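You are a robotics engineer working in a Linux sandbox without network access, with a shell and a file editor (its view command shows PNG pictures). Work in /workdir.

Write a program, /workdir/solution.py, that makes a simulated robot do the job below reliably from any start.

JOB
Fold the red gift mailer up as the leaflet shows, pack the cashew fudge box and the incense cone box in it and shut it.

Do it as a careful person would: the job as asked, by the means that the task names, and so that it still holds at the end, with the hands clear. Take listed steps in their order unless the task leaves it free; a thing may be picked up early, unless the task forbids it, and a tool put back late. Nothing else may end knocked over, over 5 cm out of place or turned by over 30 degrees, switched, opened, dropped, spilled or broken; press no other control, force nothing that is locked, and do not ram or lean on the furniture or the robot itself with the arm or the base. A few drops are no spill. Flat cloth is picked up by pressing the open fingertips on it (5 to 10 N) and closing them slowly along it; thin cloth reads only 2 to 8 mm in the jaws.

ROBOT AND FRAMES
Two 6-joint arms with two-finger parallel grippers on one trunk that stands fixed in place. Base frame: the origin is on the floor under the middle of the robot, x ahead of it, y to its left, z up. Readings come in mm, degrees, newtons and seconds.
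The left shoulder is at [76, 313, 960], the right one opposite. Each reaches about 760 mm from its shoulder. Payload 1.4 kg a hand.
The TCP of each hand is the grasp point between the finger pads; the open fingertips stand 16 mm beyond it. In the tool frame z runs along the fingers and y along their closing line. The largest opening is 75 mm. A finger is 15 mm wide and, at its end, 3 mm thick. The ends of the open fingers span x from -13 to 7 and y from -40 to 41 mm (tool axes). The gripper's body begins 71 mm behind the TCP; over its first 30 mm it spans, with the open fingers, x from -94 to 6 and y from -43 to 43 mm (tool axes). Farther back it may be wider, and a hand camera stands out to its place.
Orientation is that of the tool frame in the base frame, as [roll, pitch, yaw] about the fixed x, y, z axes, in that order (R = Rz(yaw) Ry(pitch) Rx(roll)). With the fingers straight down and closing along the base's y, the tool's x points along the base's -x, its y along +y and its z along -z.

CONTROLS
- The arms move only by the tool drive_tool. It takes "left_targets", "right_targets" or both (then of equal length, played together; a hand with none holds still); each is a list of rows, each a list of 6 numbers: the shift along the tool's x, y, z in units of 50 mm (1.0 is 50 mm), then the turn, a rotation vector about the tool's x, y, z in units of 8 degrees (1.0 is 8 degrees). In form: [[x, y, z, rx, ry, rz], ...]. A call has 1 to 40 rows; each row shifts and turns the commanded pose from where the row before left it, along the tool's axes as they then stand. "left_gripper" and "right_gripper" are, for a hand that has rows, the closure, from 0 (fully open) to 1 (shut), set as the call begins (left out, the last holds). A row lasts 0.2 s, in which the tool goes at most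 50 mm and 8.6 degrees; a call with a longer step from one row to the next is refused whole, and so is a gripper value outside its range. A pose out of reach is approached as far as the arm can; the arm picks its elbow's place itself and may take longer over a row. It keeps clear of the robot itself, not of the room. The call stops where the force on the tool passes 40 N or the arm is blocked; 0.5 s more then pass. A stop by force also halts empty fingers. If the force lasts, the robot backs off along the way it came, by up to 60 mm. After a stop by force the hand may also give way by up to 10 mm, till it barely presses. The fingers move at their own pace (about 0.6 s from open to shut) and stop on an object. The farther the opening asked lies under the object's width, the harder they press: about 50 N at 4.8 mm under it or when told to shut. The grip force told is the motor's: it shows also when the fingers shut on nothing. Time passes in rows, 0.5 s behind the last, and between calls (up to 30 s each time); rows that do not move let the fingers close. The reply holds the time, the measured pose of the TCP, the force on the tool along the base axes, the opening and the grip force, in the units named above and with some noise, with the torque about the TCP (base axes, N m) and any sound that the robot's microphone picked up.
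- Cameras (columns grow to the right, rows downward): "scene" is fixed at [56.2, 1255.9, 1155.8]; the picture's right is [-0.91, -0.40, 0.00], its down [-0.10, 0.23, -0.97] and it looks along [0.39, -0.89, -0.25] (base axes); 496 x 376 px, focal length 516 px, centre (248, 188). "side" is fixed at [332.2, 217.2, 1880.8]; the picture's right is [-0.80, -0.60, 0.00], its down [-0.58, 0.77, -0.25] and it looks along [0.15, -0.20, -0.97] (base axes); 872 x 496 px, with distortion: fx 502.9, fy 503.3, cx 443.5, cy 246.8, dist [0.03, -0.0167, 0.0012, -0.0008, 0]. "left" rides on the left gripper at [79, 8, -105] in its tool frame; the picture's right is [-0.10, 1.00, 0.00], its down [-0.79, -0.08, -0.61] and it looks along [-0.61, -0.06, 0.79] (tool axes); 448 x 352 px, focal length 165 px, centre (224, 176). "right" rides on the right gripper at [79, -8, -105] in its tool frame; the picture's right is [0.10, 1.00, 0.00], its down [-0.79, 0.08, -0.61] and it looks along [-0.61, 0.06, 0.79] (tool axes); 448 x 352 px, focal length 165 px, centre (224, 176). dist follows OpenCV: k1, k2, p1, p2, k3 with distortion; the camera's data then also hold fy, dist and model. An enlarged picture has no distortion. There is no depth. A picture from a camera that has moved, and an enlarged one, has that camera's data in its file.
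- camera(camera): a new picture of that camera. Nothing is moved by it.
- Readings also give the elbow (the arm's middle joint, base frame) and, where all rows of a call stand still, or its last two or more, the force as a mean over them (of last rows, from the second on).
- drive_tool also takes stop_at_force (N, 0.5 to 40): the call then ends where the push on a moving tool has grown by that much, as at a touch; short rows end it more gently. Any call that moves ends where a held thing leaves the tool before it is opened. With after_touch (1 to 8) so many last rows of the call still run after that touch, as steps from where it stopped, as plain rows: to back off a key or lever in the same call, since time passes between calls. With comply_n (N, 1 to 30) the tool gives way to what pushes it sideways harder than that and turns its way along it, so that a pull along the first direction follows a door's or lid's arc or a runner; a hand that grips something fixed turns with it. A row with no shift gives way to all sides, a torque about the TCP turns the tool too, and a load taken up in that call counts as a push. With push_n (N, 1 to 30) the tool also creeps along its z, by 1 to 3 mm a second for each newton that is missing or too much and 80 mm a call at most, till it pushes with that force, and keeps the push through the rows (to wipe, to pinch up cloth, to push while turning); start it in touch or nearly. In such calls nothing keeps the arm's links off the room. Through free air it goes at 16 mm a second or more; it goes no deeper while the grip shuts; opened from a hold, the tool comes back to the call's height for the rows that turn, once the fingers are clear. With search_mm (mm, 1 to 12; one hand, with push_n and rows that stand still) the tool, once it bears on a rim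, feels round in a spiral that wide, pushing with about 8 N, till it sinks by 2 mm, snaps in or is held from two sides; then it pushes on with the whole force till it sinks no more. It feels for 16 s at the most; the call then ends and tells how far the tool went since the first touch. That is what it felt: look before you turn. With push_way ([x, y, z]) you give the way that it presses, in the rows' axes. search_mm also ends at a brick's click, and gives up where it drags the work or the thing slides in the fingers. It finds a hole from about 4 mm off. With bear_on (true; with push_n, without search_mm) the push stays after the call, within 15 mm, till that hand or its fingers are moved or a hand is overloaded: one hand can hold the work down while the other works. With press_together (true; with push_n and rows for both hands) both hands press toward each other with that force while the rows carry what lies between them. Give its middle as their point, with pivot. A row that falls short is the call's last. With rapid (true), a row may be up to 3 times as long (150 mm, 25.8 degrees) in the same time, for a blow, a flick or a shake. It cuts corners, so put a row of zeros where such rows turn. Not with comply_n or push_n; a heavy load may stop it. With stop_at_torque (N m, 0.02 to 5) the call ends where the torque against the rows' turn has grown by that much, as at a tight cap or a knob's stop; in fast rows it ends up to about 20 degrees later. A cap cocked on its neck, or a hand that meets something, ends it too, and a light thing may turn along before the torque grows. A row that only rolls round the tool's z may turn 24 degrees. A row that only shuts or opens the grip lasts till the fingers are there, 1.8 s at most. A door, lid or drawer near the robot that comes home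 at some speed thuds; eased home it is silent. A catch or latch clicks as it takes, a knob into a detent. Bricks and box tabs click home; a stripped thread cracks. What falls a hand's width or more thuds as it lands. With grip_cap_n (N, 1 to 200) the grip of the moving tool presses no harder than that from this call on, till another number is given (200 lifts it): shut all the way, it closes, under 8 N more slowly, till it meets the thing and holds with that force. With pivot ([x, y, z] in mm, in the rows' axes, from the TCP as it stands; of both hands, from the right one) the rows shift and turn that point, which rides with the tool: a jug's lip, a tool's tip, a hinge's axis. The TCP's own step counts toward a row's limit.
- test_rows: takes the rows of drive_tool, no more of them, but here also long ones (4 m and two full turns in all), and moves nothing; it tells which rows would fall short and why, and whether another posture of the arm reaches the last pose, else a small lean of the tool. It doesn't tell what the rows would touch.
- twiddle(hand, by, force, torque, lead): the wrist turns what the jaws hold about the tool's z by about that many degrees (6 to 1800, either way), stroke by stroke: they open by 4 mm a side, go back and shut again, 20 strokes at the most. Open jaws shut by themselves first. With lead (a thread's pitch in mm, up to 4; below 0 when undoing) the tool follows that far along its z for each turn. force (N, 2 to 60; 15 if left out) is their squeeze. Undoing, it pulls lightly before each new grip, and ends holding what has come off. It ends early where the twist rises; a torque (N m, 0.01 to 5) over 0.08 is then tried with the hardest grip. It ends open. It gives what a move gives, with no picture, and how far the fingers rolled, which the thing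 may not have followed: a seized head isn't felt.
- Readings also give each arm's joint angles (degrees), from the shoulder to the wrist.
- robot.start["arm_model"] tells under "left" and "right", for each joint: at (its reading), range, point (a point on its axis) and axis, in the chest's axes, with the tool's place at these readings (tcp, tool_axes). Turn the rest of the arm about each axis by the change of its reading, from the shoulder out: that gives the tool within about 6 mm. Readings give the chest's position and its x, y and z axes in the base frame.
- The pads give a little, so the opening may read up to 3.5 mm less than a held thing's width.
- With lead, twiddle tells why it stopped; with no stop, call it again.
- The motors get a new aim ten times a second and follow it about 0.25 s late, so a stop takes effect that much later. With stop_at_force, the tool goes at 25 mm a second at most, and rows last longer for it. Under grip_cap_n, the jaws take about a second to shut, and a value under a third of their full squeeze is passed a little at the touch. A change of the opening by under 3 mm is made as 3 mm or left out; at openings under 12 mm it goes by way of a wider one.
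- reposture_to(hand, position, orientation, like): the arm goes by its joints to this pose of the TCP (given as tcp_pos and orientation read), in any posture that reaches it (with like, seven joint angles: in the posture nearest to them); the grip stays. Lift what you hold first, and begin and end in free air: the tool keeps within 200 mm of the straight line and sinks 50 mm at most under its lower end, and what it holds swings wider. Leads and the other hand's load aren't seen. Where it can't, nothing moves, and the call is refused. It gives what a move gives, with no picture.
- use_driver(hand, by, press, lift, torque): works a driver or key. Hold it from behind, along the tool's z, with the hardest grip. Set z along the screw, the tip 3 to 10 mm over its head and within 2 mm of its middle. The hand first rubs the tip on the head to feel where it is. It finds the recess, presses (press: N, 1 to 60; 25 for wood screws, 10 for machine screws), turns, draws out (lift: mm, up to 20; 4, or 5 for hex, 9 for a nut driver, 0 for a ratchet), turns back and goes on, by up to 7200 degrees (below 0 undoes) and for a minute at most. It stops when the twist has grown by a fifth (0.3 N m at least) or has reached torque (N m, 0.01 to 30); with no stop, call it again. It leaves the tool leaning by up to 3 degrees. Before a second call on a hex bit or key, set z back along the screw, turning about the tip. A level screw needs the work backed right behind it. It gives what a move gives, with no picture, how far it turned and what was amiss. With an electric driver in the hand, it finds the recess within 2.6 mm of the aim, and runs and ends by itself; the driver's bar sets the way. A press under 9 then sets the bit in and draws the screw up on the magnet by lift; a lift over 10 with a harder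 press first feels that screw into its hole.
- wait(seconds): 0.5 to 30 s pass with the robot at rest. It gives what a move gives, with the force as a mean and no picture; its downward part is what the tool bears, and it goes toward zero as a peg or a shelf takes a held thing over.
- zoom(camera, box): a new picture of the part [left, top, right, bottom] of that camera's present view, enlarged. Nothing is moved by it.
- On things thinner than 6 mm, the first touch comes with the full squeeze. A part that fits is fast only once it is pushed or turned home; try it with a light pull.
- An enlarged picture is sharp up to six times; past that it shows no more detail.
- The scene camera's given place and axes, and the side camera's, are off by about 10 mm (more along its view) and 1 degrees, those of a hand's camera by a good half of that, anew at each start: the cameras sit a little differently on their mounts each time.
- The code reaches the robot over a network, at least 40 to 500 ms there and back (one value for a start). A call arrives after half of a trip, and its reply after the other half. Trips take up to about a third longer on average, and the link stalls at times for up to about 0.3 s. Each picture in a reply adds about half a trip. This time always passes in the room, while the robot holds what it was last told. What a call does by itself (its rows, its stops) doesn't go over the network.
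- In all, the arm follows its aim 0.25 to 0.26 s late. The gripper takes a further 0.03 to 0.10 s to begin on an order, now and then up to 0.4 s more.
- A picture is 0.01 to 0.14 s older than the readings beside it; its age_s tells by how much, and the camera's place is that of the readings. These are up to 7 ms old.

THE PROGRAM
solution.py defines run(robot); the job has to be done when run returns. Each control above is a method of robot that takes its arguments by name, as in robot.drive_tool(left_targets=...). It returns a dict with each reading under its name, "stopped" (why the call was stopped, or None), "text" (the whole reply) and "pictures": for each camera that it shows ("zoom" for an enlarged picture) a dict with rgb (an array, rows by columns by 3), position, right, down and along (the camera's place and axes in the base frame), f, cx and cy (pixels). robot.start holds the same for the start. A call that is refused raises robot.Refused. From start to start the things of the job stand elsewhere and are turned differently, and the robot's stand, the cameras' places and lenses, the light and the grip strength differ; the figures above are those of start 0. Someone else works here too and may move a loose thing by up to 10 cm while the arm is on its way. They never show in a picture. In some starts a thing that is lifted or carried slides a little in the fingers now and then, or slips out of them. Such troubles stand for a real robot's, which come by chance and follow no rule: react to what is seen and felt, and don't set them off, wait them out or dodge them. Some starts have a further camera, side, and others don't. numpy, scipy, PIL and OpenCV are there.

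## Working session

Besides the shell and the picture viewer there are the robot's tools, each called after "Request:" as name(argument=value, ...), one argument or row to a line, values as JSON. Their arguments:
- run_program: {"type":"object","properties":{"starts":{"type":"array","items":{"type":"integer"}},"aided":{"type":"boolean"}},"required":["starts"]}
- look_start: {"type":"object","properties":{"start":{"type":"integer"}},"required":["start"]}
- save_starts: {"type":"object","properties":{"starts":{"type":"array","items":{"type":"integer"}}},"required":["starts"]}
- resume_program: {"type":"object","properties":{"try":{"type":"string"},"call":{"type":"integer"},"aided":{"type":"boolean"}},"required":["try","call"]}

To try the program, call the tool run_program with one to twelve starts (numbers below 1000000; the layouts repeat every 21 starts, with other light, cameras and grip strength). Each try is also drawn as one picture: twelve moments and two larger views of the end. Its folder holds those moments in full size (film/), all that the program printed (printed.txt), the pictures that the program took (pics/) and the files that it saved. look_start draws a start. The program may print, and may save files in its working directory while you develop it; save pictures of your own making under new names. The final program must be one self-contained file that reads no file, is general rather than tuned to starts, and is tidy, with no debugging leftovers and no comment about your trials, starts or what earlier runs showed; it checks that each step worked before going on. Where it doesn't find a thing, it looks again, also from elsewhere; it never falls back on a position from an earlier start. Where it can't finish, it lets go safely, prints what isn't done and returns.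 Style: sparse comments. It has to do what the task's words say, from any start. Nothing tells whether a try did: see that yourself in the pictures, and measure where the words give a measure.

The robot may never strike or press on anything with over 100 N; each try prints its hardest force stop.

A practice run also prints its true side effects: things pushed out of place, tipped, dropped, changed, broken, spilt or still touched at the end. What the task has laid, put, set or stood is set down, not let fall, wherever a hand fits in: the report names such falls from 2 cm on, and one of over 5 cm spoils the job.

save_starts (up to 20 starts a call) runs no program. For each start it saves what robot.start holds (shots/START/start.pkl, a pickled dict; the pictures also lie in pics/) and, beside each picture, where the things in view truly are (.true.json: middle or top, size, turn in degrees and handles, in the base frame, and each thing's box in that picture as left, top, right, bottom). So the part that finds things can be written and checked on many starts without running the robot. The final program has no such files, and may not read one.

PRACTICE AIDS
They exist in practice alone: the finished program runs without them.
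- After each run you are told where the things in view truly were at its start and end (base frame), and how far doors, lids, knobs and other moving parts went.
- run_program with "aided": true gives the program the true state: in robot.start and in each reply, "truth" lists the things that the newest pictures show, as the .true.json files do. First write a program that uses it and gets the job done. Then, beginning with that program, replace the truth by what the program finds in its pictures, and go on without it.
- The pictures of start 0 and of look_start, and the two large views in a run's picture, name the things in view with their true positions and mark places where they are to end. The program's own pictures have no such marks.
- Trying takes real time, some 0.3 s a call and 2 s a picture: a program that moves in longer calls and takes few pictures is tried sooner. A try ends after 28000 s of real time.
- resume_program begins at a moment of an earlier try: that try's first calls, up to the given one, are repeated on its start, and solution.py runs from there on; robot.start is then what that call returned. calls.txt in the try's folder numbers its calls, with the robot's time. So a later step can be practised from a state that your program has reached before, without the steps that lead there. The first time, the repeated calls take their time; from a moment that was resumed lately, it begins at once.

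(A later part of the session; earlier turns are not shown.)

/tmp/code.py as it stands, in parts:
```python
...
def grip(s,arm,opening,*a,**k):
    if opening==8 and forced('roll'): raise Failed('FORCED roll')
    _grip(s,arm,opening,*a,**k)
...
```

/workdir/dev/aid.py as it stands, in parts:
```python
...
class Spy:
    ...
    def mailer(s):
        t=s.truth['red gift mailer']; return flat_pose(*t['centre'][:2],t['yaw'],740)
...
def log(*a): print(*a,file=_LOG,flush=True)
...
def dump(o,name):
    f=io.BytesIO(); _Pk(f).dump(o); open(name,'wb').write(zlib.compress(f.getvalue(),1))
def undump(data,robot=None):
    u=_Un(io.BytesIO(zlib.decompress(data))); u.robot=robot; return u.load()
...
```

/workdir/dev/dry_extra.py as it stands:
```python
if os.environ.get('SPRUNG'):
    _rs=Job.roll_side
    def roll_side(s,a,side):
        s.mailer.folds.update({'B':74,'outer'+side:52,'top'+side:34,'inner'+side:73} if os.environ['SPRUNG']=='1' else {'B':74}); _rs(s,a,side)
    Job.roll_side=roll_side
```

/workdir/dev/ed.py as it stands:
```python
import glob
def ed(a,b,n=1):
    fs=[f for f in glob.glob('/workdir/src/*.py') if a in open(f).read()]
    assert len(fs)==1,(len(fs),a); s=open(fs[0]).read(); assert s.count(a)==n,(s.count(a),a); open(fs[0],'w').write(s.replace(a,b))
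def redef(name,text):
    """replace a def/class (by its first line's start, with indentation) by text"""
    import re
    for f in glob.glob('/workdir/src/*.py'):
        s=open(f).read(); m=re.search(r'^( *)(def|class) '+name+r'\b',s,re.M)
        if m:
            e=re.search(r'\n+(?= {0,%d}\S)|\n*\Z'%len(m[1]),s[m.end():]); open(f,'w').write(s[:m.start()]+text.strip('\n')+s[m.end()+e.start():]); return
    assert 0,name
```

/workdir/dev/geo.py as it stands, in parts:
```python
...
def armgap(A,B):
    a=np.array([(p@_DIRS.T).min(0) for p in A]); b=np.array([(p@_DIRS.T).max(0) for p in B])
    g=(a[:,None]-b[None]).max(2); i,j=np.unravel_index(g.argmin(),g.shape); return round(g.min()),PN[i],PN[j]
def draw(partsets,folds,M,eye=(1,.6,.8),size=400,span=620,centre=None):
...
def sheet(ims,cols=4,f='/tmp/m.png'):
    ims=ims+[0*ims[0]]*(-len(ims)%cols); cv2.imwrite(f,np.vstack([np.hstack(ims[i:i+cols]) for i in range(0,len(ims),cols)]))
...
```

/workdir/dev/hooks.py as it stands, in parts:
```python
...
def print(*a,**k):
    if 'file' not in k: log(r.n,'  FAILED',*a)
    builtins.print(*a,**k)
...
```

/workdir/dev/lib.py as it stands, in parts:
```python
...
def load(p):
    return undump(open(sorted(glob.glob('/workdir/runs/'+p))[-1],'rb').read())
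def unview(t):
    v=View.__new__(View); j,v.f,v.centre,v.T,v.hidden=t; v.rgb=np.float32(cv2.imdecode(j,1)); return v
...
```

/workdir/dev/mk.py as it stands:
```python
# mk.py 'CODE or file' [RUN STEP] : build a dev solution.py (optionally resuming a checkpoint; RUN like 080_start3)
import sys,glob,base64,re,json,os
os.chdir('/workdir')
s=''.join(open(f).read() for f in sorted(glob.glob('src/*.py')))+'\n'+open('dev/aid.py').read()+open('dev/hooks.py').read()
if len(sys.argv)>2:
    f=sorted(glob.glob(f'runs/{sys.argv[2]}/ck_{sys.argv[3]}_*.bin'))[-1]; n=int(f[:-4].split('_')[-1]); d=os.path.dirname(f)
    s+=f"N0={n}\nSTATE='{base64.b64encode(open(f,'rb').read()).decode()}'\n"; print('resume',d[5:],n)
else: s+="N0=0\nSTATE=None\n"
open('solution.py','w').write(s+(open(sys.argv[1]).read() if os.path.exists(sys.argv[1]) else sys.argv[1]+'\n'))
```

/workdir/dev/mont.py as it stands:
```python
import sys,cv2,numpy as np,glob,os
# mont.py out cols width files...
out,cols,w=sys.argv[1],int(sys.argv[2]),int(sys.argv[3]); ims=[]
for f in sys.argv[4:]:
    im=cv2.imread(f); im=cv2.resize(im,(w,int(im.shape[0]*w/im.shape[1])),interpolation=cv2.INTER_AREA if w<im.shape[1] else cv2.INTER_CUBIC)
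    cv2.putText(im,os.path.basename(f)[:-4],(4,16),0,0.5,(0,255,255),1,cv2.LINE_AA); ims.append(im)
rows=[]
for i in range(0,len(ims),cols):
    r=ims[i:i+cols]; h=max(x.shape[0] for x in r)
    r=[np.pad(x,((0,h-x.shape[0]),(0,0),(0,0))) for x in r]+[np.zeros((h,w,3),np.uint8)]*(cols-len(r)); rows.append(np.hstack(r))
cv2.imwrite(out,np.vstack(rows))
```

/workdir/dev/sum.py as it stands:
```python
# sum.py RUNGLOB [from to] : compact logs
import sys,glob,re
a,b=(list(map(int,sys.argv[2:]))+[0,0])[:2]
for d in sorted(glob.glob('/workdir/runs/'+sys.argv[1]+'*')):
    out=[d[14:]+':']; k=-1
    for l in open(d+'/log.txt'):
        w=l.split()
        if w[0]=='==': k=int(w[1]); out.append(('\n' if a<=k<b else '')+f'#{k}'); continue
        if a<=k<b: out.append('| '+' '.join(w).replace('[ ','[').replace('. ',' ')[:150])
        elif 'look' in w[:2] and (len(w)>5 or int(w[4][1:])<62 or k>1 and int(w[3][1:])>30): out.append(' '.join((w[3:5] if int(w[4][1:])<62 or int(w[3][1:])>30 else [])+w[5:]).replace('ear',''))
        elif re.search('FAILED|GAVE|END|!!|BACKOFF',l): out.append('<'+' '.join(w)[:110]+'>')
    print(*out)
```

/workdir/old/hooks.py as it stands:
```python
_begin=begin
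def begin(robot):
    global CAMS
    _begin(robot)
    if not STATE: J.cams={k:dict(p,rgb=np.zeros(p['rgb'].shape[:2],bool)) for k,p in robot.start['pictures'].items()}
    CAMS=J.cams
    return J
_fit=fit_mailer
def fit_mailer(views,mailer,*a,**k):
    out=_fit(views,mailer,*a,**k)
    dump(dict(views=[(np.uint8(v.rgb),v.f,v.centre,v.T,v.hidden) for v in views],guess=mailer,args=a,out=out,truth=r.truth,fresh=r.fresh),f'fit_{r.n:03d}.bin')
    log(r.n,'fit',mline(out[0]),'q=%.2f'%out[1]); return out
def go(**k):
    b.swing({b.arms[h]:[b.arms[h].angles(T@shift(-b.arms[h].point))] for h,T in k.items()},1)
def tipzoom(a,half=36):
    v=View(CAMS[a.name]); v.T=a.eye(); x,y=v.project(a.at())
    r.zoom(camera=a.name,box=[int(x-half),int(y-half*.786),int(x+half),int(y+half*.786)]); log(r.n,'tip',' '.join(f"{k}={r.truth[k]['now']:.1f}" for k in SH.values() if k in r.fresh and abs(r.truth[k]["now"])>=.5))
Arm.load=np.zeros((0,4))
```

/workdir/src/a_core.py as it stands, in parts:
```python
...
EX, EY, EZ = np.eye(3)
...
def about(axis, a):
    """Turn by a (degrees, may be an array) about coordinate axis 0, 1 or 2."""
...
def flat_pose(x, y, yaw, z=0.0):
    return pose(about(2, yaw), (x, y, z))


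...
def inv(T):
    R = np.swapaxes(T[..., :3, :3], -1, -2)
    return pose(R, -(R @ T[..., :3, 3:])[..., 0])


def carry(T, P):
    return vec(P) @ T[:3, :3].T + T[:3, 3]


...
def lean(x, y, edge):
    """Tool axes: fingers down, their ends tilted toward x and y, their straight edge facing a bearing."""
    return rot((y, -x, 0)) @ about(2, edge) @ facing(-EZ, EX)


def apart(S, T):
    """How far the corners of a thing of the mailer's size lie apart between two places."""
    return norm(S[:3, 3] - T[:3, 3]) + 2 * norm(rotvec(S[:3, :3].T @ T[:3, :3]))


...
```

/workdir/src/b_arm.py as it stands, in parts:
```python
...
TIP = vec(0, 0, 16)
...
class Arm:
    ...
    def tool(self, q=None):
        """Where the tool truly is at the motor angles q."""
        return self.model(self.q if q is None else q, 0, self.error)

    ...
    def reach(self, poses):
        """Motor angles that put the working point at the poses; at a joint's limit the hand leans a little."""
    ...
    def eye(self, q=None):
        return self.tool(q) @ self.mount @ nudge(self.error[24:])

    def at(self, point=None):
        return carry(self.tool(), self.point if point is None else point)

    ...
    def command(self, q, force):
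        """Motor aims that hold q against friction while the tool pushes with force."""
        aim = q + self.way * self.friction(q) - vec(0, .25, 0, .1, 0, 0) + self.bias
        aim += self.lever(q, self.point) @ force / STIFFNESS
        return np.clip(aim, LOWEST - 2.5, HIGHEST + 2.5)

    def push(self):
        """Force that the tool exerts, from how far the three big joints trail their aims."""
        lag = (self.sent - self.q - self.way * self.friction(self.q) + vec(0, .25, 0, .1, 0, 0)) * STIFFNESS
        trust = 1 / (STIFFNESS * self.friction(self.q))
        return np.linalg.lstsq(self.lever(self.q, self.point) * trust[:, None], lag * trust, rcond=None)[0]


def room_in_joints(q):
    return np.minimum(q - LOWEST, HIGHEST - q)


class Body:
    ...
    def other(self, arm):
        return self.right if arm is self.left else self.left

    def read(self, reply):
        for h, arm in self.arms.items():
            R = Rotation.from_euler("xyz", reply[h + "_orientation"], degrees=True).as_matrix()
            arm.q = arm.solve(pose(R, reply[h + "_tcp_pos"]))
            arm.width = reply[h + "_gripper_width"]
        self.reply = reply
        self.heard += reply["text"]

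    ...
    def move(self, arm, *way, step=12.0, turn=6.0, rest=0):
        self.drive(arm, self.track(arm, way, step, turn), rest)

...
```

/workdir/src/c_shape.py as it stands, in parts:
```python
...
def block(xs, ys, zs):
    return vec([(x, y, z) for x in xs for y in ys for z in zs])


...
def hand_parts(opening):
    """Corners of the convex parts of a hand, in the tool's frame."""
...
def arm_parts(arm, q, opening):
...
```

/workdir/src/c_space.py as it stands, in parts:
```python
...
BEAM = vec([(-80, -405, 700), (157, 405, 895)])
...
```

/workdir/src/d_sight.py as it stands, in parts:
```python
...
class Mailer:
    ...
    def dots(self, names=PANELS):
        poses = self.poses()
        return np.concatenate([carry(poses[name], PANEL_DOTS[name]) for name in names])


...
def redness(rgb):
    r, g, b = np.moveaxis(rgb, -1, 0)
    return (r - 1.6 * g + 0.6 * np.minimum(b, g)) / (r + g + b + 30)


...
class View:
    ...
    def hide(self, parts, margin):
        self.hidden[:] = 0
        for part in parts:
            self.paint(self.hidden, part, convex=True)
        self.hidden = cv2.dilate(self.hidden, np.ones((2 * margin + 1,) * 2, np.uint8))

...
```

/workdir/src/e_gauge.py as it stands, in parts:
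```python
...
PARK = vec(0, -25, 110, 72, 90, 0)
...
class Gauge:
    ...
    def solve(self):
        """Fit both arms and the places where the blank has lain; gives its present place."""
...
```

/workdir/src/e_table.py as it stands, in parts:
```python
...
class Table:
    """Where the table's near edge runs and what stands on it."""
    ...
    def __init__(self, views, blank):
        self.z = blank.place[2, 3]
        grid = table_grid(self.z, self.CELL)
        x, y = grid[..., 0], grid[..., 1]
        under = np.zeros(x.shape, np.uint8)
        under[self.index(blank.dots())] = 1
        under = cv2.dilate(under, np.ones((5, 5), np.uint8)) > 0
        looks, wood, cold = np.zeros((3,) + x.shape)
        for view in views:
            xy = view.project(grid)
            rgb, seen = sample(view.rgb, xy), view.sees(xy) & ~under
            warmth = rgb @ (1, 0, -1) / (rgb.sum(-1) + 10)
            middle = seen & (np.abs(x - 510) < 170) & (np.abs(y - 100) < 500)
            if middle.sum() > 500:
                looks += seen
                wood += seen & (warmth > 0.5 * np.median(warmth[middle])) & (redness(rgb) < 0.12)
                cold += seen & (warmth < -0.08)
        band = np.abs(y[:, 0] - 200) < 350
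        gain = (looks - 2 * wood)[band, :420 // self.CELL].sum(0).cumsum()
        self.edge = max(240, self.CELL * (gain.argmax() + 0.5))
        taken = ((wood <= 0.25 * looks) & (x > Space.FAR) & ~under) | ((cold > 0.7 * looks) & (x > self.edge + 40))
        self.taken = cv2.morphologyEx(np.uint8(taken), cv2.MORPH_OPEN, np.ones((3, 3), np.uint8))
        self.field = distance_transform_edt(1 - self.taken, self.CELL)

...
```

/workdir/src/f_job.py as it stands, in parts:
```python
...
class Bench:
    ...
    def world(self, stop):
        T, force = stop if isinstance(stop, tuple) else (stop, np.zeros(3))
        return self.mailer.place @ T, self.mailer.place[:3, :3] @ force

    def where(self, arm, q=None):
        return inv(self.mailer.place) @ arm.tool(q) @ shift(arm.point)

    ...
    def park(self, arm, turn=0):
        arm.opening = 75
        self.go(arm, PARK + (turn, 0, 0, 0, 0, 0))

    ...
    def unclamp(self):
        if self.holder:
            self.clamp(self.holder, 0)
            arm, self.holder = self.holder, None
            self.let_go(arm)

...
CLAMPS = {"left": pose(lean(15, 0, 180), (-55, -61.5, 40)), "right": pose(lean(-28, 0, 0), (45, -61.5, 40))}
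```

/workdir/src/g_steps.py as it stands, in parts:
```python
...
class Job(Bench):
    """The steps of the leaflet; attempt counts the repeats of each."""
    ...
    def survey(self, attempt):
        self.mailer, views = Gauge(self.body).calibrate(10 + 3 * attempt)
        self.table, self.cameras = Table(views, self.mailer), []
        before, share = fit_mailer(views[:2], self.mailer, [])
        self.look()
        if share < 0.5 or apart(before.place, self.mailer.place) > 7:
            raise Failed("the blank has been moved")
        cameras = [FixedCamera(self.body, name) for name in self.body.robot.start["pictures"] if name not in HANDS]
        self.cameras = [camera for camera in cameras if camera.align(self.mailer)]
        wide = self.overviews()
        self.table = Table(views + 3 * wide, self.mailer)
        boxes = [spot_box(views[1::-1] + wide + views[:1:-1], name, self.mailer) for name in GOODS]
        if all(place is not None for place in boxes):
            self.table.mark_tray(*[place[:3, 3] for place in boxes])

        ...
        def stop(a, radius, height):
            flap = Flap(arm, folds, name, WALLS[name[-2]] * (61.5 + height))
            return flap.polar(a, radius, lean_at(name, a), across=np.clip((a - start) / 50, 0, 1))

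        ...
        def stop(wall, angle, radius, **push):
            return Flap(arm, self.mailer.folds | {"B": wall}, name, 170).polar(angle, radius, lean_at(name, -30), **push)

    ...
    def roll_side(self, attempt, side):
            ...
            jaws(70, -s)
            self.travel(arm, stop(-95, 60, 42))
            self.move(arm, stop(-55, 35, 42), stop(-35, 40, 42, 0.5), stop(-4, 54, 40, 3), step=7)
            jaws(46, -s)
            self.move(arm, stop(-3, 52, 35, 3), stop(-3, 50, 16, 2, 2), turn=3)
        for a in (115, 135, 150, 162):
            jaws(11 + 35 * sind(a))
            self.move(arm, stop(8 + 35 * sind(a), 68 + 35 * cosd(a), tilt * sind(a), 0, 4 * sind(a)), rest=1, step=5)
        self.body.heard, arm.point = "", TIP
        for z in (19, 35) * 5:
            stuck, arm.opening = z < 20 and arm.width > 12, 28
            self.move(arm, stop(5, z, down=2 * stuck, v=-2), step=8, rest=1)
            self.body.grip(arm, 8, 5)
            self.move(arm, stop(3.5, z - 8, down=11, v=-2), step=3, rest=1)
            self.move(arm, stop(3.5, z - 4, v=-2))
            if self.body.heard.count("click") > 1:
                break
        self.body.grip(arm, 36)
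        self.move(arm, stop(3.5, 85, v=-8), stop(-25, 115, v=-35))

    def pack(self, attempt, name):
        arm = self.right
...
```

```bash
cd /workdir && for d in runs/08[256]_*; do echo -n "${d:14}: "; sed -n '2,/== 1 /p' $d/log.txt | grep -e look -e FAILED | cut -d' ' -f5-7 | tr '\n' '|'; echo -n '  '; done; echo; python3 dev/sum.py 086_start330 0 2 | cut -c1-600; cat dev/t_table.py
```

```text
106: d8 q85|d2 q89|  111: d3 q97|d1 q99|  113: d0 q89|d1 q96|  114: d1 q98|d2 q98|  115: d2 q99|d3 q99|  116: d2 q88|d4 q98|  117: d3 q86|d1 q89|  118: d2 q92|d3 q98|  119: d2 q95|d3 q99|  121: d3 q81|d2 q90|  124: d2 q87|d1 q89|  125: d3 q97|d2 q99|  210: d6 q80|d1 q88|  212: d5 q93|d1 q94|  213: d3 q90|d2 q91|  217: d4 q88|d2 q90|  218: d1 q81|d1 q94|  221: d4 q98|d1 q99|  222: d1 q90|d1 q89|  224: d4 q98|d2 q100|  227: d8 q94|d1 q97|find the blank:|d3 q98|d3 q97|  228: d6 q93|d1 q98|  229: d1 q86|d0 q89|  230: d5 q98|d2 q98|  316: d7 q84|d3 q89|  317: d3 q96|d2 q97|  319: d4 q96|d1 q98|  320: d3 q94|d2 q95|  321: d2 q80|d4 q99|  323: d3 q91|d1 q94|  324: d4 q97|d1 q98|  325: d3 q97|d1 q99|  328: find the blank:|find the blank:|find the blank:|find the blank:|  330: d6 q92|d1 q98|  331: d3 q89|d2 q89|  333: d11 q90|d3 q99|find the blank:|d2 q98|d2 q99|  
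086_start330: 
#0 | 47 look 401,50,-99 d6 q92 | 49 look 406,51,-100 d1 q98 | 53 box c err 14,-6,0 | 53 box i err 14,-7,1 | [406 50.6] -99.7 z 737.7543734698527 off [-3 -8.4] edge 412.5 ['scene', 'side'] 
#1 | 53 FAILED lay the blank ready: no free way for the blank | 53 BACKOFF | 57 look 406,51,-100 d0 q96 | 57 FAILED lay the blank ready: no free way for the blank | 57 BACKOFF | 61 look 406,51,-100 d0 q96 | 61 FAILED lay the blank ready: no free way for the blank | 61 BACKOFF | 65 look 406,51,-100 d0 q96 | 65 FAILED lay the blank ready: no free way for the blank | GAVE UP 1 | 65 BACKOFF | END 1 65 143s
import pickle,glob,json,time,sys
exec(''.join(open(f).read() for f in sorted(glob.glob('/workdir/src/[abcde]*.py')))); exec(open('/workdir/dev/geo.py').read())
L,R=arms(); ims=[]
for d in sorted(glob.glob('/workdir/runs/019*')+glob.glob('/workdir/runs/02[01]*')+['/workdir/runs/008_start15']):
    s=int(d.split('start')[1])%21; T={}
    for f in glob.glob(f'/workdir/shots/{s}/pics/*.true.json'): T|={t['name']:t for t in json.load(open(f))['things']}
    t=T['red gift mailer']; M=Mailer(flat_pose(*t['centre'][:2],t['yaw'],740)); V=[]
    for f in sorted(glob.glob(d+'/pics/*_left.png')+glob.glob(d+'/pics/*_right.png'))[2:24]:
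        v=View(dict(json.load(open(f[:-3]+'json')),rgb=cv2.imread(f)[...,::-1])); a=L if 'left' in f else R
        v.hide([carry(v.T@inv(a.mount),p) for p in hand_parts(75)[:-2]],12)
        if locate_camera(v,M) is not None: V.append(v)
    t0=time.time(); G=Table(V,M); t1=time.time(); B=[find_box(V[:2],n,740) for n in GOODS]; t2=time.time()
    print(s,len(V),G.edge,*[b and ((b[0][:2,3]-T[n]['centre'][:2]),round((yaw_of(b[0])-T[n]['yaw']+90)%180-90),b[1]) for n,b in zip(GOODS,B)])
    if all(B): G.mark_tray(*[b[0][:3,3] for b in B])
    im=cv2.cvtColor(np.uint8(np.clip(G.field*3+60*(G.field>0),0,255)),cv2.COLOR_GRAY2BGR); im[:,int(G.edge/5)]=(255,0,0); goal=G.spot(M,(433,188,-4)); P=M.place
    for i in range(5):
        im[G.index(carry(P,RIM))]=[(0,0,255),(0,160,0),(255,0,255),(0,160,255),(255,128,0)][i]
        if apart(P,goal)<3: break
        t3=time.time(); leg,pad=plan_slide(L,G,P,goal); P=leg[-1]; print('   ',P[:2,3],round(yaw_of(P)),pad[:2,3],'%.1f %.1f %.1f'%(t1-t0,t2-t1,time.time()-t3))
    ims.append(cv2.resize(np.ascontiguousarray(im.transpose(1,0,2)[::-1,::-1]),None,fx=1.25,fy=1.25))
sheet(ims)
```

```bash
cd /workdir && for d in runs/08[0-9]_*; do echo -n "${d:14}:$(grep -o 'edge [0-9.]*' $d/log.txt | cut -c6-) "; done; cd runs/086_start330/pics && python3 /workdir/dev/mont.py /tmp/m.png 4 280 000_side.png 000_scene.png $(ls 0[0-6]?_{left,right}.png | sed -n '2p;4p;7p;9p;15p;17p;19p;22p') $(ls *zoom.png | sed -n 3,4p)
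```

```text
1:342.5 2:242.5 3:252.5 4:257.5 5:292.5 7:247.5 106:337.5 111:240 113:240 114:240 115:240 116:240 117:252.5 118:240 119:240 121:242.5 124:240 125:257.5 119: 114: 210:287.5 212:247.5 213:252.5 217:247.5 218:252.5 221:240 222:257.5 224:240 227:242.5 228:240 229:267.5 230:257.5 316:337.5 317:247.5 319:257.5 320:287.5 321:240 323:247.5 324:240 325:240 328: 330:412.5 331:242.5 333:240 
```

View /tmp/m.png

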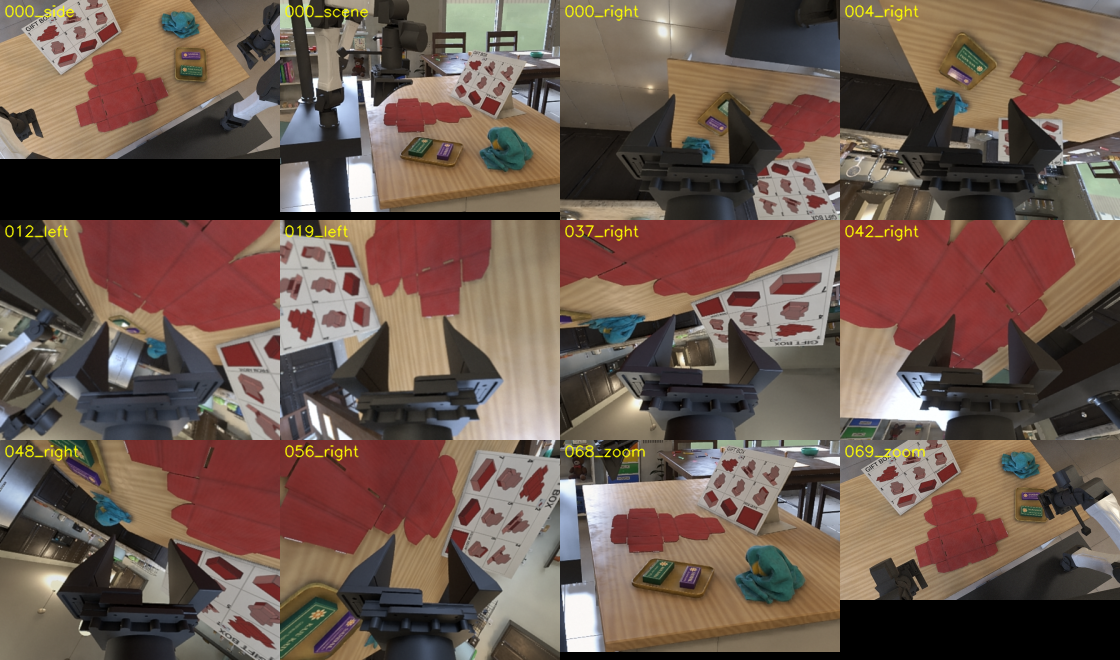

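```bash
cd /workdir && cat > dev/t_edge.py <<'E'
exec(open('/workdir/dev/lib.py').read())
import json,sys
def survey_views(d):
    c=f'/tmp/sv_{os.path.basename(d)}.bin'
    J=load(os.path.basename(d)+'/ck_1_*')
    if os.path.exists(c): return J,[[unview(t) for t in V] for V in undump(open(c,'rb').read())]
    fs=sorted(glob.glob(d+'/pics/*.png'))[4:]; k=next(i for i,f in enumerate(fs) if 'zoom' in f); V=[];W=[]
    for f in fs[k-24:k-2]:
        v=View(dict(json.load(open(f[:-3]+'json')),rgb=cv2.imread(f)[...,::-1])); a=J.left if 'left' in f else J.right; o=J.body.other(a)
        q=a.solve(v.T@inv(a.mount)); v.T=a.eye(q); v.hide([carry(a.tool(q),p) for p in hand_parts(75)[:-2]]+arm_parts(a,q,75)[-6:]+arm_parts(o,PARK,75),12); V.append(v)
    for f,cam in zip(fs[k+2:k+4],J.cameras):
        v=View(dict(json.load(open(f[:-3]+'json')),rgb=cv2.imread(f)[...,::-1])); v.T=cam.error@v.T
        v.hide([p for a in (J.left,J.right) for p in arm_parts(a,PARK,75)]+[block(*BEAM.T[:2],(830,895))],5); W.append(v)
    jpg=lambda v:cv2.imencode('.jpg',np.uint8(v.rgb),[cv2.IMWRITE_JPEG_QUALITY,97])[1]
    dump([[(jpg(v),v.f,v.centre,v.T,v.hidden) for v in X] for X in (V,W)],c); return J,(V,W)
if __name__=='__main__':
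  ims=[]
  for d in sorted(glob.glob('/workdir/runs/'+sys.argv[1]),key=lambda d:int(d.split('start')[1])%21):
    if not glob.glob(d+'/ck_1_*'): continue
    J,(V,W)=survey_views(d); s=int(d.split('start')[1])
    print(s%21,s,'minx %.0f'%J.mailer.dots()[:,0].min(),*['%.0f'%Table(X,J.mailer).edge for X in (V+3*W,V+3*W[:1],V)],end=' | ')
E
python3 dev/t_edge.py '08[1256]*'
```

```text
0 210 minx 358 288 282 292 | Traceback (most recent call last):
  File "/workdir/dev/t_edge.py", line 20, in <module>
    J,(V,W)=survey_views(d); s=int(d.split('start')[1])
            ~~~~~~~~~~~~^^^
  File "/workdir/dev/t_edge.py", line 7, in survey_views
    fs=sorted(glob.glob(d+'/pics/*.png'))[4:]; k=next(i for i,f in enumerate(fs) if 'zoom' in f); V=[];W=[]
                                                 ~~~~^^^^^^^^^^^^^^^^^^^^^^^^^^^^^^^^^^^^^^^^^^^
StopIteration
```

```bash
cd /workdir && for d in runs/08*; do echo -n "${d:5}:$(ls $d/pics/*.png 2>/dev/null| wc -l) "; done; echo; sed -i "s/if not glob.glob(d+'\/ck_1_\*'): continue/if not glob.glob(d+'\/ck_1_*') or not glob.glob(d+'\/pics\/*zoom.png'): continue/" dev/t_edge.py; python3 dev/t_edge.py '08[1256]*'; df -h /workdir | tail -1
```

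```text
080_start1:0 080_start2:0 081_start3:0 081_start4:0 081_start5:0 081_start7:0 082_start106:0 082_start111:0 082_start113:0 082_start114:0 082_start115:0 082_start116:0 082_start117:0 082_start118:0 082_start119:0 082_start121:0 082_start124:0 082_start125:0 083_start119:0 084_start114:78 085_start210:234 085_start212:168 085_start213:231 085_start217:211 085_start218:222 085_start221:214 085_start222:210 085_start224:202 085_start227:196 085_start228:242 085_start229:238 085_start230:226 086_start316:191 086_start317:210 086_start319:226 086_start320:234 086_start321:254 086_start323:169 086_start324:234 086_start325:180 086_start328:128 086_start330:44 086_start331:226 086_start333:252 
0 210 minx 358 288 282 288 | 1 316 minx 278 338 338 338 | 2 317 minx 212 248 248 248 | 2 212 minx 212 248 242 248 | 3 213 minx 322 252 248 252 | 4 319 minx 198 258 252 258 | 5 320 minx 280 288 288 288 | 6 321 minx 256 240 240 240 | 7 217 minx 329 248 248 248 | 8 323 minx 278 248 248 248 | 8 218 minx 276 252 252 252 | 9 324 minx 180 240 240 240 | 10 325 minx 289 240 240 240 | 11 221 minx 158 240 240 240 | 12 222 minx 327 258 258 252 | 14 224 minx 159 240 240 240 | 15 330 minx 265 412 412 240 | 16 331 minx 312 242 242 242 | 17 227 minx 236 242 242 242 | 18 228 minx 257 240 240 240 | 18 333 minx 255 240 240 240 | 19 229 minx 340 268 268 262 | 20 230 minx 247 258 258 262 | /dev/vda        252G  5.9G   76G   8% /
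```

```bash
cd /workdir && cat > /tmp/e.py <<'E'
exec(open('/workdir/dev/ed.py').read())
ed("""        gain = (looks - 2 * wood)[band, :420 // self.CELL].sum(0).cumsum()
""","""        gain = np.clip(looks - 3.3 * wood, -3, 3)[band][:, x[0] < min(blank.place[0, 3] - 100, 380)].sum(0).cumsum()
""")
ed("apart(before.place, self.mailer.place) > 7:","apart(before.place, self.mailer.place) > 13 + 3 * attempt:")
E
python3 /tmp/e.py; python3 dev/t_edge.py '08[1256]*'; for l in 15 13 ; do python3 dev/dry.py $l; done
```

```text
0 210 minx 358 278 278 282 | 1 316 minx 278 338 338 328 | 2 317 minx 212 248 248 248 | 2 212 minx 212 240 240 240 | 3 213 minx 322 248 248 252 | 4 319 minx 198 252 240 240 | 5 320 minx 280 272 240 258 | 6 321 minx 256 240 240 240 | 7 217 minx 329 248 242 240 | 8 323 minx 278 248 248 248 | 8 218 minx 276 248 252 240 | 9 324 minx 180 240 240 240 | 10 325 minx 289 240 240 240 | 11 221 minx 158 240 240 240 | 12 222 minx 327 240 240 240 | 14 224 minx 159 240 240 240 | 15 330 minx 265 240 240 240 | 16 331 minx 312 240 240 240 | 17 227 minx 236 242 242 242 | 18 228 minx 257 240 240 240 | 18 333 minx 255 240 240 240 | 19 229 minx 340 262 262 240 | 20 230 minx 247 252 252 258 | 
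```

```bash
cd /workdir && cat > /tmp/e.py <<'E'
exec(open('/workdir/dev/ed.py').read())
ed("np.clip(looks - 3.3 * wood, -3, 3)[band][:, x[0] < min(blank.place[0, 3] - 100, 380)]","(looks - 2 * wood - 0.8 * glare)[band][:, x[0] < min(blank.place[0, 3] - 100, 380)]")
ed("looks, wood, cold = np.zeros((3,) + x.shape)","looks, wood, glare, cold = np.zeros((4,) + x.shape)")
ed("""                looks += seen
                wood += seen & (warmth > 0.5 * np.median(warmth[middle])) & (redness(rgb) < 0.12)
""","""                warm = warmth > 0.5 * np.median(warmth[middle])
                looks += seen
                wood += seen & warm & (redness(rgb) < 0.12)
                glare += seen & ~warm & (rgb[..., 0] > 0.9 * np.median(rgb[middle, 0]))
""")
E
python3 /tmp/e.py; python3 dev/t_edge.py '08[1256]*'
```

```text
0 210 minx 358 288 282 288 | 1 316 minx 278 338 338 338 | 2 317 minx 212 248 248 248 | 2 212 minx 212 242 242 242 | 3 213 minx 322 252 248 252 | 4 319 minx 198 258 252 258 | 5 320 minx 280 288 282 288 | 6 321 minx 256 240 240 240 | 7 217 minx 329 248 248 248 | 8 323 minx 278 248 248 248 | 8 218 minx 276 252 252 252 | 9 324 minx 180 240 240 240 | 10 325 minx 289 240 240 240 | 11 221 minx 158 240 240 240 | 12 222 minx 327 252 252 252 | 14 224 minx 159 240 240 240 | 15 330 minx 265 240 240 240 | 16 331 minx 312 242 242 242 | 17 227 minx 236 242 242 242 | 18 228 minx 257 240 240 240 | 18 333 minx 255 240 240 240 | 19 229 minx 340 262 262 262 | 20 230 minx 247 258 258 258 | 
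```

```bash
cd /workdir && cat > /tmp/e.py <<'E'
exec(open('/workdir/dev/ed.py').read())
ed("""        self.body.heard, arm.point = "", TIP
        for z in (19, 35) * 5:
""","""        self.lock_tabs(arm, stop)
        self.body.grip(arm, 36)
        self.move(arm, stop(3.5, 85), stop(-25, 115, v=-35))

    def lock_tabs(self, arm, stop):
        self.body.heard, arm.point = "", TIP
        for z in (19, 35) * 5:
""")
ed("""                break
        self.body.grip(arm, 36)
        self.move(arm, stop(3.5, 85, v=-8), stop(-25, 115, v=-35))
""","""                break
""")
E
python3 /tmp/e.py; cat > /tmp/x.py <<'E'
TRIES=1;STOP=12
def ang(tag):
    r.zoom(camera='right',box=[74,100,374,336]); log(r.n,tag,J.where(R)[:3,3].round(1),'w',R.width,'N',b.reply['right_gripper_force'],'f',(J.mailer.place[:3,:3].T@R.push()).round(),*[f"{k}={r.truth[k]['now']}" for k in ('outerR','topR','innerR','B','F','earBR','earFR')])
def lock_tabs(s,arm,stop):
    b.heard,arm.point='',TIP
    for z in (22,35):
        for pre,op in ((28,8),(14,8),(14,7),(14,6),(20,7),(12.5,7.5)):
            arm.opening=pre; s.move(arm,stop(4,z,v=-2),step=8,rest=2); b.grip(arm,op,5); ang(f'z{z} {pre}>{op}')
    for z,op in ((30,8),(30,7),(30,6),(40,7),(20,7)):
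        arm.opening=14; s.move(arm,stop(4,z,v=-2),step=8,rest=2); b.grip(arm,op,5); ang(f'z{z} >{op}')
        for down in (8,13,18,23):
            s.move(arm,stop(3.5,z-8,down=down,v=-2),step=3,rest=1); ang(f'  down{down}')
            if s.where(arm)[2,3]<z-9: break
        s.move(arm,stop(3.5,z-4,v=-2)); ang('  rel')
        if b.heard.count('click')>1: break
Job.lock_tabs=lock_tabs
E
python3 dev/mk.py /tmp/x.py 086_start325 11
```

```text
resume 086_start325 318
```

Request:
resume_program(
  try="086_start325",
  call=318,
  aided=true,
)

```text
start 325: the program ran to its end; ended at 678 s after 65 calls; force stops 0; side effects: gift box front is still touched; gift box right side is still touched; gift box right inner is still touched; picture: runs/087_start325/film.png
truly, at the start (base frame, mm): red gift mailer middle [501.0, 197.0, 741.0], turned -133.0 degrees; cashew fudge box middle [454.0, -196.0, 753.0], turned 78.0 degrees; red gift mailer inside top [504.0, 194.0, 743.0], turned -133.0 degrees; incense cone box middle [362.0, -180.0, 752.0], turned 83.0 degrees; gold gift tray middle [410.0, -188.0, 746.0], turned 80.0 degrees; red gift mailer front wall middle [434.0, 260.0, 741.0], turned to 0.0 degrees (shut 90.0, open 0.0); red gift mailer left front ear middle [522.0, 352.0, 741.0], turned to -0.0 degrees (shut 90.0, open 0.0); red gift mailer right front ear middle [347.0, 167.0, 741.0], turned to -0.0 degrees (shut 90.0, open 0.0)
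truly, at the end (base frame, mm): red gift mailer middle [410.0, 205.0, 741.0], turned -90.0 degrees; cashew fudge box middle [454.0, -196.0, 753.0], turned 78.0 degrees; red gift mailer inside top [414.0, 205.0, 743.0], turned -90.0 degrees; incense cone box middle [362.0, -180.0, 752.0], turned 83.0 degrees; red gift mailer right inner wall middle [411.0, 108.0, 776.0], turned to 115.5 degrees (shut 90.0, open 0.0); red gift mailer right outer wall middle [411.0, 102.0, 773.0], turned to 90.3 degrees (shut 90.0, open 0.0); red gift mailer right wall top middle [411.0, 105.0, 806.0], turned to 64.3 degrees (shut 90.0, open 0.0); red gift mailer right front ear middle [377.0, 105.0, 772.0], turned to 89.9 degrees (shut 90.0, open 0.0); red gift mailer right back ear middle [449.0, 105.0, 775.0], turned to 89.9 degrees (shut 90.0, open 0.0); red gift mailer left front ear middle [376.0, 305.0, 772.0], turned to 88.3 degrees (shut 90.0, open 0.0); red gift mailer front wall middle [349.0, 205.0, 773.0], turned to 89.7 degrees (shut 90.0, open 0.0); red gift mailer left outer wall middle [410.0, 340.0, 742.0], turned to 0.7 degrees (shut 90.0, open 0.0); red gift mailer left back ear middle [448.0, 308.0, 775.0], turned to 83.9 degrees (shut 90.0, open 0.0); red gift mailer right lid wing middle [487.0, 90.0, 865.0], turned to 0.0 degrees (shut 90.0, open 0.0); red gift mailer back wall middle [476.0, 205.0, 773.0], turned to 83.1 degrees (shut 90.0, open 0.0); red gift mailer left wall top middle [410.0, 375.0, 742.0], turned to 1.2 degrees (shut 90.0, open 0.0)
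truly, parts that move: red gift mailer front wall turns from 90 (shut) to 0 (open) degrees: 0 at the start, 0 to 150.3 on the way, 89.7 at the end; red gift mailer left front ear turns from 90 (shut) to 0 (open) degrees: -0 at the start, -33.2 to 165.9 on the way, 88.3 at the end; red gift mailer right front ear turns from 90 (shut) to 0 (open) degrees: -0 at the start, -33.2 to 162.3 on the way, 89.9 at the end; red gift mailer right outer wall turns from 90 (shut) to 0 (open) degrees: 0 at the start, 0 to 90.4 on the way, 90.3 at the end; red gift mailer right wall top turns from 90 (shut) to 0 (open) degrees: 0 at the start, -0.1 to 71.4 on the way, 64.3 at the end; red gift mailer right inner wall turns from 90 (shut) to 0 (open) degrees: 0 at the start, 0 to 117 on the way, 115.5 at the end; red gift mailer right back ear turns from 90 (shut) to 0 (open) degrees: 0 at the start, -63.1 to 142.1 on the way, 89.9 at the end; red gift mailer right lid wing turns from 90 (shut) to 0 (open) degrees: 0 at the start, 0 to 0 on the way, 0 at the end
lock the right wall: an arm falls short
```

```bash
cd /workdir && sed 's/earBR/eB/; s/earFR/eF/; s/outerR/o/; s/innerR/i/; s/topR/t/' runs/087_start325/log.txt | tr -s ' ' | cut -c1-330
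```

```text
== 11 lock the right wall call 318 0s clock 593.5
325 look 403,202,-91 d4 q89
340 z22 28>8 [100.2 -4. 27.5] w 9.2 N 6.3 f [-1. 1. -3.] o=90.1 t=68.4 i=111.5 B=83.0 F=89.7 eB=89.9 eF=89.7
343 z22 14>8 [100.7 -2.7 27.4] w 8.7 N 21.4 f [-1. 1. -3.] o=90.3 t=68.1 i=111.9 B=83.1 F=89.7 eB=89.9 eF=89.9
346 z22 14>7 [100.2 -2.4 27. ] w 8.7 N 25.6 f [-1. 1. -4.] o=90.3 t=67.9 i=112.0 B=83.1 F=89.7 eB=89.9 eF=89.9
349 z22 14>6 [100. -2.4 27.3] w 8.7 N 36.2 f [-1. 1. -4.] o=90.3 t=67.3 i=112.7 B=83.1 F=89.7 eB=89.9 eF=89.9
352 z22 20>7 [99.9 -1.8 27. ] w 8.7 N 33.0 f [-1. 1. -4.] o=90.4 t=66.0 i=113.8 B=83.1 F=89.7 eB=90.0 eF=89.9
355 z22 12.5>7.5 [99.8 -1.4 26.9] w 9.0 N 17.3 f [-1. 1. -4.] o=90.3 t=66.2 i=113.7 B=83.1 F=89.7 eB=89.9 eF=89.9
358 z35 28>8 [99.1 -0.1 38.9] w 9.0 N 6.1 f [-0. 0. -2.] o=90.3 t=63.1 i=116.6 B=83.1 F=89.8 eB=89.9 eF=89.8
361 z35 14>8 [99.2 -0. 39.2] w 8.7 N 22.9 f [-1. 0. -3.] o=90.4 t=64.1 i=115.7 B=83.1 F=89.8 eB=90.0 eF=89.9
364 z35 14>7 [99.1 0. 39.4] w 8.4 N 33.2 f [-1. 0. -3.] o=90.4 t=64.0 i=115.7 B=83.1 F=89.7 eB=90.0 eF=89.9
367 z35 14>6 [98.8 -0.2 40. ] w 8.4 N 35.5 f [-1. 1. -3.] o=90.4 t=63.2 i=116.5 B=83.1 F=89.7 eB=90.0 eF=89.9
370 z35 20>7 [98.9 -0.4 40.9] w 8.4 N 35.5 f [-1. 1. -3.] o=90.3 t=62.7 i=117.0 B=83.1 F=89.7 eB=89.9 eF=89.9
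373 z35 12.5>7.5 [99.3 0.1 41. ] w 8.7 N 17.7 f [-1. 1. -3.] o=90.4 t=63.7 i=116.0 B=83.1 F=89.7 eB=90.0 eF=90.0
376 z30 >8 [99.5 -0.4 33.5] w 8.7 N 25.3 f [ 0. -0. -1.] o=90.3 t=64.3 i=115.5 B=83.1 F=89.7 eB=89.9 eF=89.8
378 down8 [99.1 -2.7 30.3] w 8.7 N 25.7 f [ -1. 1. -11.] o=90.3 t=64.3 i=115.5 B=83.1 F=89.7 eB=89.9 eF=89.8
380 down13 [99.3 -4.2 28.4] w 8.7 N 25.0 f [ -0. 1. -15.] o=90.3 t=64.3 i=115.5 B=83.1 F=89.7 eB=89.9 eF=89.8
 !! 381 ['right hand out of reach, approached as far as the arm can: row 2 (row 2: the arm would meet the other arm; short by 15.0 mm and 2.0 degrees)']
383 FAILED lock the right wall: an arm falls short
GAVE UP 11
END 11 383 235s
```

```bash
cd /workdir && cat > /tmp/x.py <<'E'
TRIES=1;STOP=12
def ang(tag):
    r.zoom(camera='right',box=[74,100,374,336]); log(r.n,tag,J.where(R)[:3,3].round(1),'w',R.width,'N',b.reply['right_gripper_force'],'f',(J.mailer.place[:3,:3].T@R.push()).round(),*[f"{k[0]}={r.truth[k]['now']}" for k in ('outerR','topR','innerR','B')],b.reply['right_wrist_force'])
def lock_tabs(s,arm,stop):
    b.heard,arm.point='',TIP
    arm.opening=28; s.move(arm,stop(5,19,down=2,v=-2),step=8,rest=1); b.grip(arm,8,5); ang('first')
    s.unclamp(); s.park(L); ang('free')
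    for z,pre,op in ((30,12.5,8),(30,12.5,7.5),(30,14,8),(40,12.5,7.5),(20,14,7)):
        arm.opening=pre; s.move(arm,stop(4,z,v=-2),step=8,rest=2); b.grip(arm,op,5); ang(f'z{z} {pre}>{op}')
        for down in (10,14,18,22,26):
            s.move(arm,stop(3.5,z-8,down=down,v=-2),step=3,rest=1); ang(f'  down{down}')
            if s.where(arm)[2,3]<z-11 or b.heard.count('click')>1: break
        s.move(arm,stop(3.5,z-4,v=-2)); ang('  rel')
        if b.heard.count('click')>1: break
Job.lock_tabs=lock_tabs
E
python3 dev/mk.py /tmp/x.py 086_start325 11
```

```text
resume 086_start325 318
```

Request:
resume_program(
  try="086_start325",
  call=318,
  aided=true,
)

```text
start 325: the program ran to its end; ended at 640 s after 29 calls; force stops 0; side effects: gift box right side is still touched; gift box right inner is still touched; picture: runs/088_start325/film.png
truly, at the start (base frame, mm): red gift mailer middle [501.0, 197.0, 741.0], turned -133.0 degrees; cashew fudge box middle [454.0, -196.0, 753.0], turned 78.0 degrees; red gift mailer inside top [504.0, 194.0, 743.0], turned -133.0 degrees; incense cone box middle [362.0, -180.0, 752.0], turned 83.0 degrees; gold gift tray middle [410.0, -188.0, 746.0], turned 80.0 degrees; red gift mailer front wall middle [434.0, 260.0, 741.0], turned to 0.0 degrees (shut 90.0, open 0.0); red gift mailer left front ear middle [522.0, 352.0, 741.0], turned to -0.0 degrees (shut 90.0, open 0.0); red gift mailer right front ear middle [347.0, 167.0, 741.0], turned to -0.0 degrees (shut 90.0, open 0.0)
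truly, at the end (base frame, mm): red gift mailer middle [411.0, 203.0, 741.0], turned -90.0 degrees; cashew fudge box middle [454.0, -196.0, 753.0], turned 78.0 degrees; red gift mailer inside top [415.0, 203.0, 743.0], turned -90.0 degrees; incense cone box middle [362.0, -180.0, 752.0], turned 83.0 degrees; red gift mailer right outer wall middle [411.0, 99.0, 773.0], turned to 90.3 degrees (shut 90.0, open 0.0); red gift mailer right inner wall middle [411.0, 106.0, 776.0], turned to 111.1 degrees (shut 90.0, open 0.0); red gift mailer right front ear middle [377.0, 103.0, 772.0], turned to 89.8 degrees (shut 90.0, open 0.0); red gift mailer right wall top middle [411.0, 103.0, 806.0], turned to 68.9 degrees (shut 90.0, open 0.0); red gift mailer right back ear middle [449.0, 102.0, 775.0], turned to 89.9 degrees (shut 90.0, open 0.0); red gift mailer left front ear middle [378.0, 303.0, 772.0], turned to 88.3 degrees (shut 90.0, open 0.0); red gift mailer front wall middle [350.0, 203.0, 773.0], turned to 89.7 degrees (shut 90.0, open 0.0); red gift mailer left back ear middle [450.0, 305.0, 775.0], turned to 83.9 degrees (shut 90.0, open 0.0); red gift mailer back wall middle [477.0, 202.0, 773.0], turned to 83.2 degrees (shut 90.0, open 0.0); red gift mailer left outer wall middle [412.0, 338.0, 742.0], turned to 0.7 degrees (shut 90.0, open 0.0); red gift mailer right lid wing middle [487.0, 87.0, 865.0], turned to 0.0 degrees (shut 90.0, open 0.0); red gift mailer left wall top middle [412.0, 372.0, 742.0], turned to 1.2 degrees (shut 90.0, open 0.0)
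truly, parts that move: red gift mailer front wall turns from 90 (shut) to 0 (open) degrees: 0 at the start, 0 to 90.2 on the way, 89.7 at the end; red gift mailer left front ear turns from 90 (shut) to 0 (open) degrees: -0 at the start, -0 to 88.3 on the way, 88.3 at the end; red gift mailer right front ear turns from 90 (shut) to 0 (open) degrees: -0 at the start, -0 to 90.1 on the way, 89.8 at the end; red gift mailer right inner wall turns from 90 (shut) to 0 (open) degrees: 1.4 at the start, 1.4 to 111.1 on the way, 111.1 at the end; red gift mailer right wall top turns from 90 (shut) to 0 (open) degrees: 1.4 at the start, 1.3 to 71.7 on the way, 68.9 at the end; red gift mailer left outer wall turns from 90 (shut) to 0 (open) degrees: 0.8 at the start, 0.7 to 0.8 on the way, 0.7 at the end; red gift mailer left back ear turns from 90 (shut) to 0 (open) degrees: 83.9 at the start, 83.9 to 83.9 on the way, 83.9 at the end; red gift mailer right outer wall turns from 90 (shut) to 0 (open) degrees: 41.9 at the start, 41.4 to 90.4 on the way, 90.3 at the end
lock the right wall: an arm falls short
```

```bash
cd /workdir && cat runs/088_start325/log.txt | tr -s ' ' | cut -c1-230
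```

```text
== 11 lock the right wall call 318 0s clock 593.5
325 look 404,200,-92 d5 q90
340 first [100.2 -6.4 16.2] w 9.2 N 7.7 f [-0. 1. -2.] o=90.0 t=69.2 i=110.8 B=82.9 [-5.2, -8.7, 2.5]
 !! 343 ['left hand out of reach, approached as far as the arm can: row 3 (row 3: the arm would meet the other arm; short by 4.0 mm and 0.0 degrees)']
 !! 345 ['left hand out of reach, approached as far as the arm can: row 1 (row 1: the arm would meet the other arm; short by 31.0 mm and 3.0 degrees)']
347 FAILED lock the right wall: an arm falls short
GAVE UP 11
END 11 347 122s
```

```bash
cd /workdir && cat > /tmp/t.py <<'E'
exec(open('/workdir/dev/lib.py').read())
J=load('086_start325/ck_11_*'); L,R=J.left,J.right; J.mailer.place=flat_pose(403,202,-91,J.table.z)
def virt(a,stop,op):
    a.point=TIP; T,F=J.world(stop); q=a.reach([T])[0]; a.way=a.bias=np.zeros(6); c=a.command(q,F); e=a.error; a.error=0*e; P=arm_parts(a,c,op); a.error=e; return P,(c-q).round(),room_in_joints(c).min().round()
ims=[]
for s,arm,other in ((1,R,L),(-1,L,R)):
  for ly,tilt in ((26,0),(15,0),(26,-6)):
    for bear in (15,0):
        H=virt(other,(CLAMPS[other.name],-bear*EZ),3)[0]; out=[]
        for down in (0,11,18,25):
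            P,lag,room=virt(arm,at((s*99.7,-2,22),about(1,s*tilt)@lean(0,ly,-90),(0,0,-down)),9); out.append(armgap(H,P))
            if ly==26 and not tilt and bear and down in(0,18): ims.append(draw([H,P],J.mailer.folds,J.mailer.place,eye=(1,.1,.3),size=300))
        print(s,ly,tilt,bear,*out,lag,room)
sheet(ims,4)
E
python3 /tmp/t.py | tr -d "'"
```

```text
1 26 0 15 (15, j5, j5) (20, plate, j5) (-1, plate, j5) (1, f3, j5) [ 0.  9.  5. 10. -5. -0.] 40.0
1 26 0 0 (10, j5, j5) (-6, plate, j5) (-10, f3, j5) (0, f2, j5) [ 0.  9.  5. 10. -5. -0.] 40.0
1 15 0 15 (10, j5, j5) (16, j5, j5) (21, plate, j5) (21, plate, j5) [ 0.  9.  5.  6. -1. -0.] 28.0
1 15 0 0 (6, j5, j5) (12, plate, j5) (4, plate, j5) (16, plate, j5) [ 0.  9.  5.  6. -1. -0.] 28.0
1 26 -6 15 (-8, j5, j5) (4, j5, j5) (-22, plate, j5) (-17, plate, j5) [ 0.  9.  5.  6. -7.  0.] 32.0
1 26 -6 0 (-11, j5, j5) (-19, plate, j5) (-33, plate, j5) (-13, f2, j5) [ 0.  9.  5.  6. -7.  0.] 32.0
-1 26 0 15 (73, j5, motor) (66, j5, motor) (66, j5, motor) (65, j5, j4) [ 0.  6.  4. 10.  0. -0.] 30.0
-1 26 0 0 (42, f2, motor) (35, f2, motor) (35, f2, motor) (33, f2, j5) [ 0.  6.  4. 10.  0. -0.] 30.0
-1 15 0 15 (74, j5, plate) (72, plate, plate) (69, f2, plate) (67, f2, plate) [ 0.  6.  4.  3.  0. -0.] 44.0
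-1 15 0 0 (46, j5, j4) (46, j5, j4) (43, f2, motor) (38, f2, motor) [ 0.  6.  4.  3.  0. -0.] 44.0
-1 26 -6 15 (57, j5, motor) (49, j5, motor) (48, j5, motor) (47, j5, j5) [ 0.  6.  4. 10. -3.  1.] 31.0
-1 26 -6 0 (26, plate, motor) (18, f2, motor) (18, f2, motor) (14, f2, j5) [ 0.  6.  4. 10. -3.  1.] 31.0
```

View /tmp/m.png

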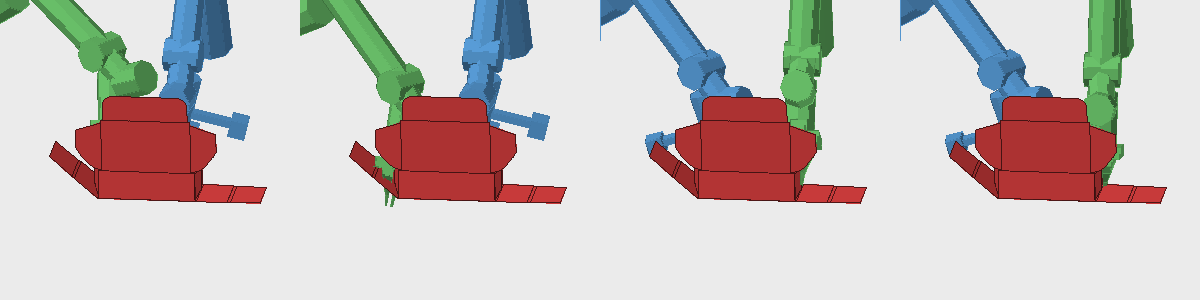

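```bash
cd /workdir && sed -i 's/for ly,tilt in .*/for ly,tilt,cl,cu in ((26,0,22,-55),(26,0,22,-62),(26,0,26,-60),(26,2,24,-60)):\n    CLAMPS["left"]=pose(lean(cl,0,180),(cu,-61.5,40))/; s/((1,R,L),(-1,L,R))/((1,R,L),)/; s/print(s,ly,tilt,bear/print(cl,cu,tilt,bear/' /tmp/t.py; python3 /tmp/t.py | tr -d "'"; python3 dev/dry.py 10 1; echo; SET='CLAMPS["left"]=pose(lean(24,0,180),(-60,-61.5,40))' python3 dev/dry.py 10 1 0 13
```

```text
22 -55 0 15 (30, f2, plate) (21, plate, j5) (12, plate, j5) (13, f2, j5) [ 0.  9.  5. 10. -5. -0.] 40.0
22 -55 0 0 (26, f2, plate) (2, plate, j5) (-2, f2, j5) (13, f2, j5) [ 0.  9.  5. 10. -5. -0.] 40.0
22 -62 0 15 (37, f2, plate) (25, plate, j5) (18, plate, j5) (20, f2, j5) [ 0.  9.  5. 10. -5. -0.] 40.0
22 -62 0 0 (32, f2, plate) (8, plate, j5) (5, f2, j5) (19, f2, j5) [ 0.  9.  5. 10. -5. -0.] 40.0
26 -60 0 15 (42, f2, plate) (28, plate, j5) (23, plate, j5) (26, f2, j5) [ 0.  9.  5. 10. -5. -0.] 40.0
26 -60 0 0 (38, f2, plate) (12, plate, j5) (9, f2, j5) (25, f2, j5) [ 0.  9.  5. 10. -5. -0.] 40.0
24 -60 2 15 (42, f2, plate) (33, plate, j5) (27, plate, j5) (30, f2, j5) [ 0.  9.  6. 11. -4. -1.] 43.0
24 -60 2 0 (38, f2, plate) (17, plate, j5) (14, f2, j5) (29, f2, j5) [ 0.  9.  6. 11. -4. -1.] 43.0
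```

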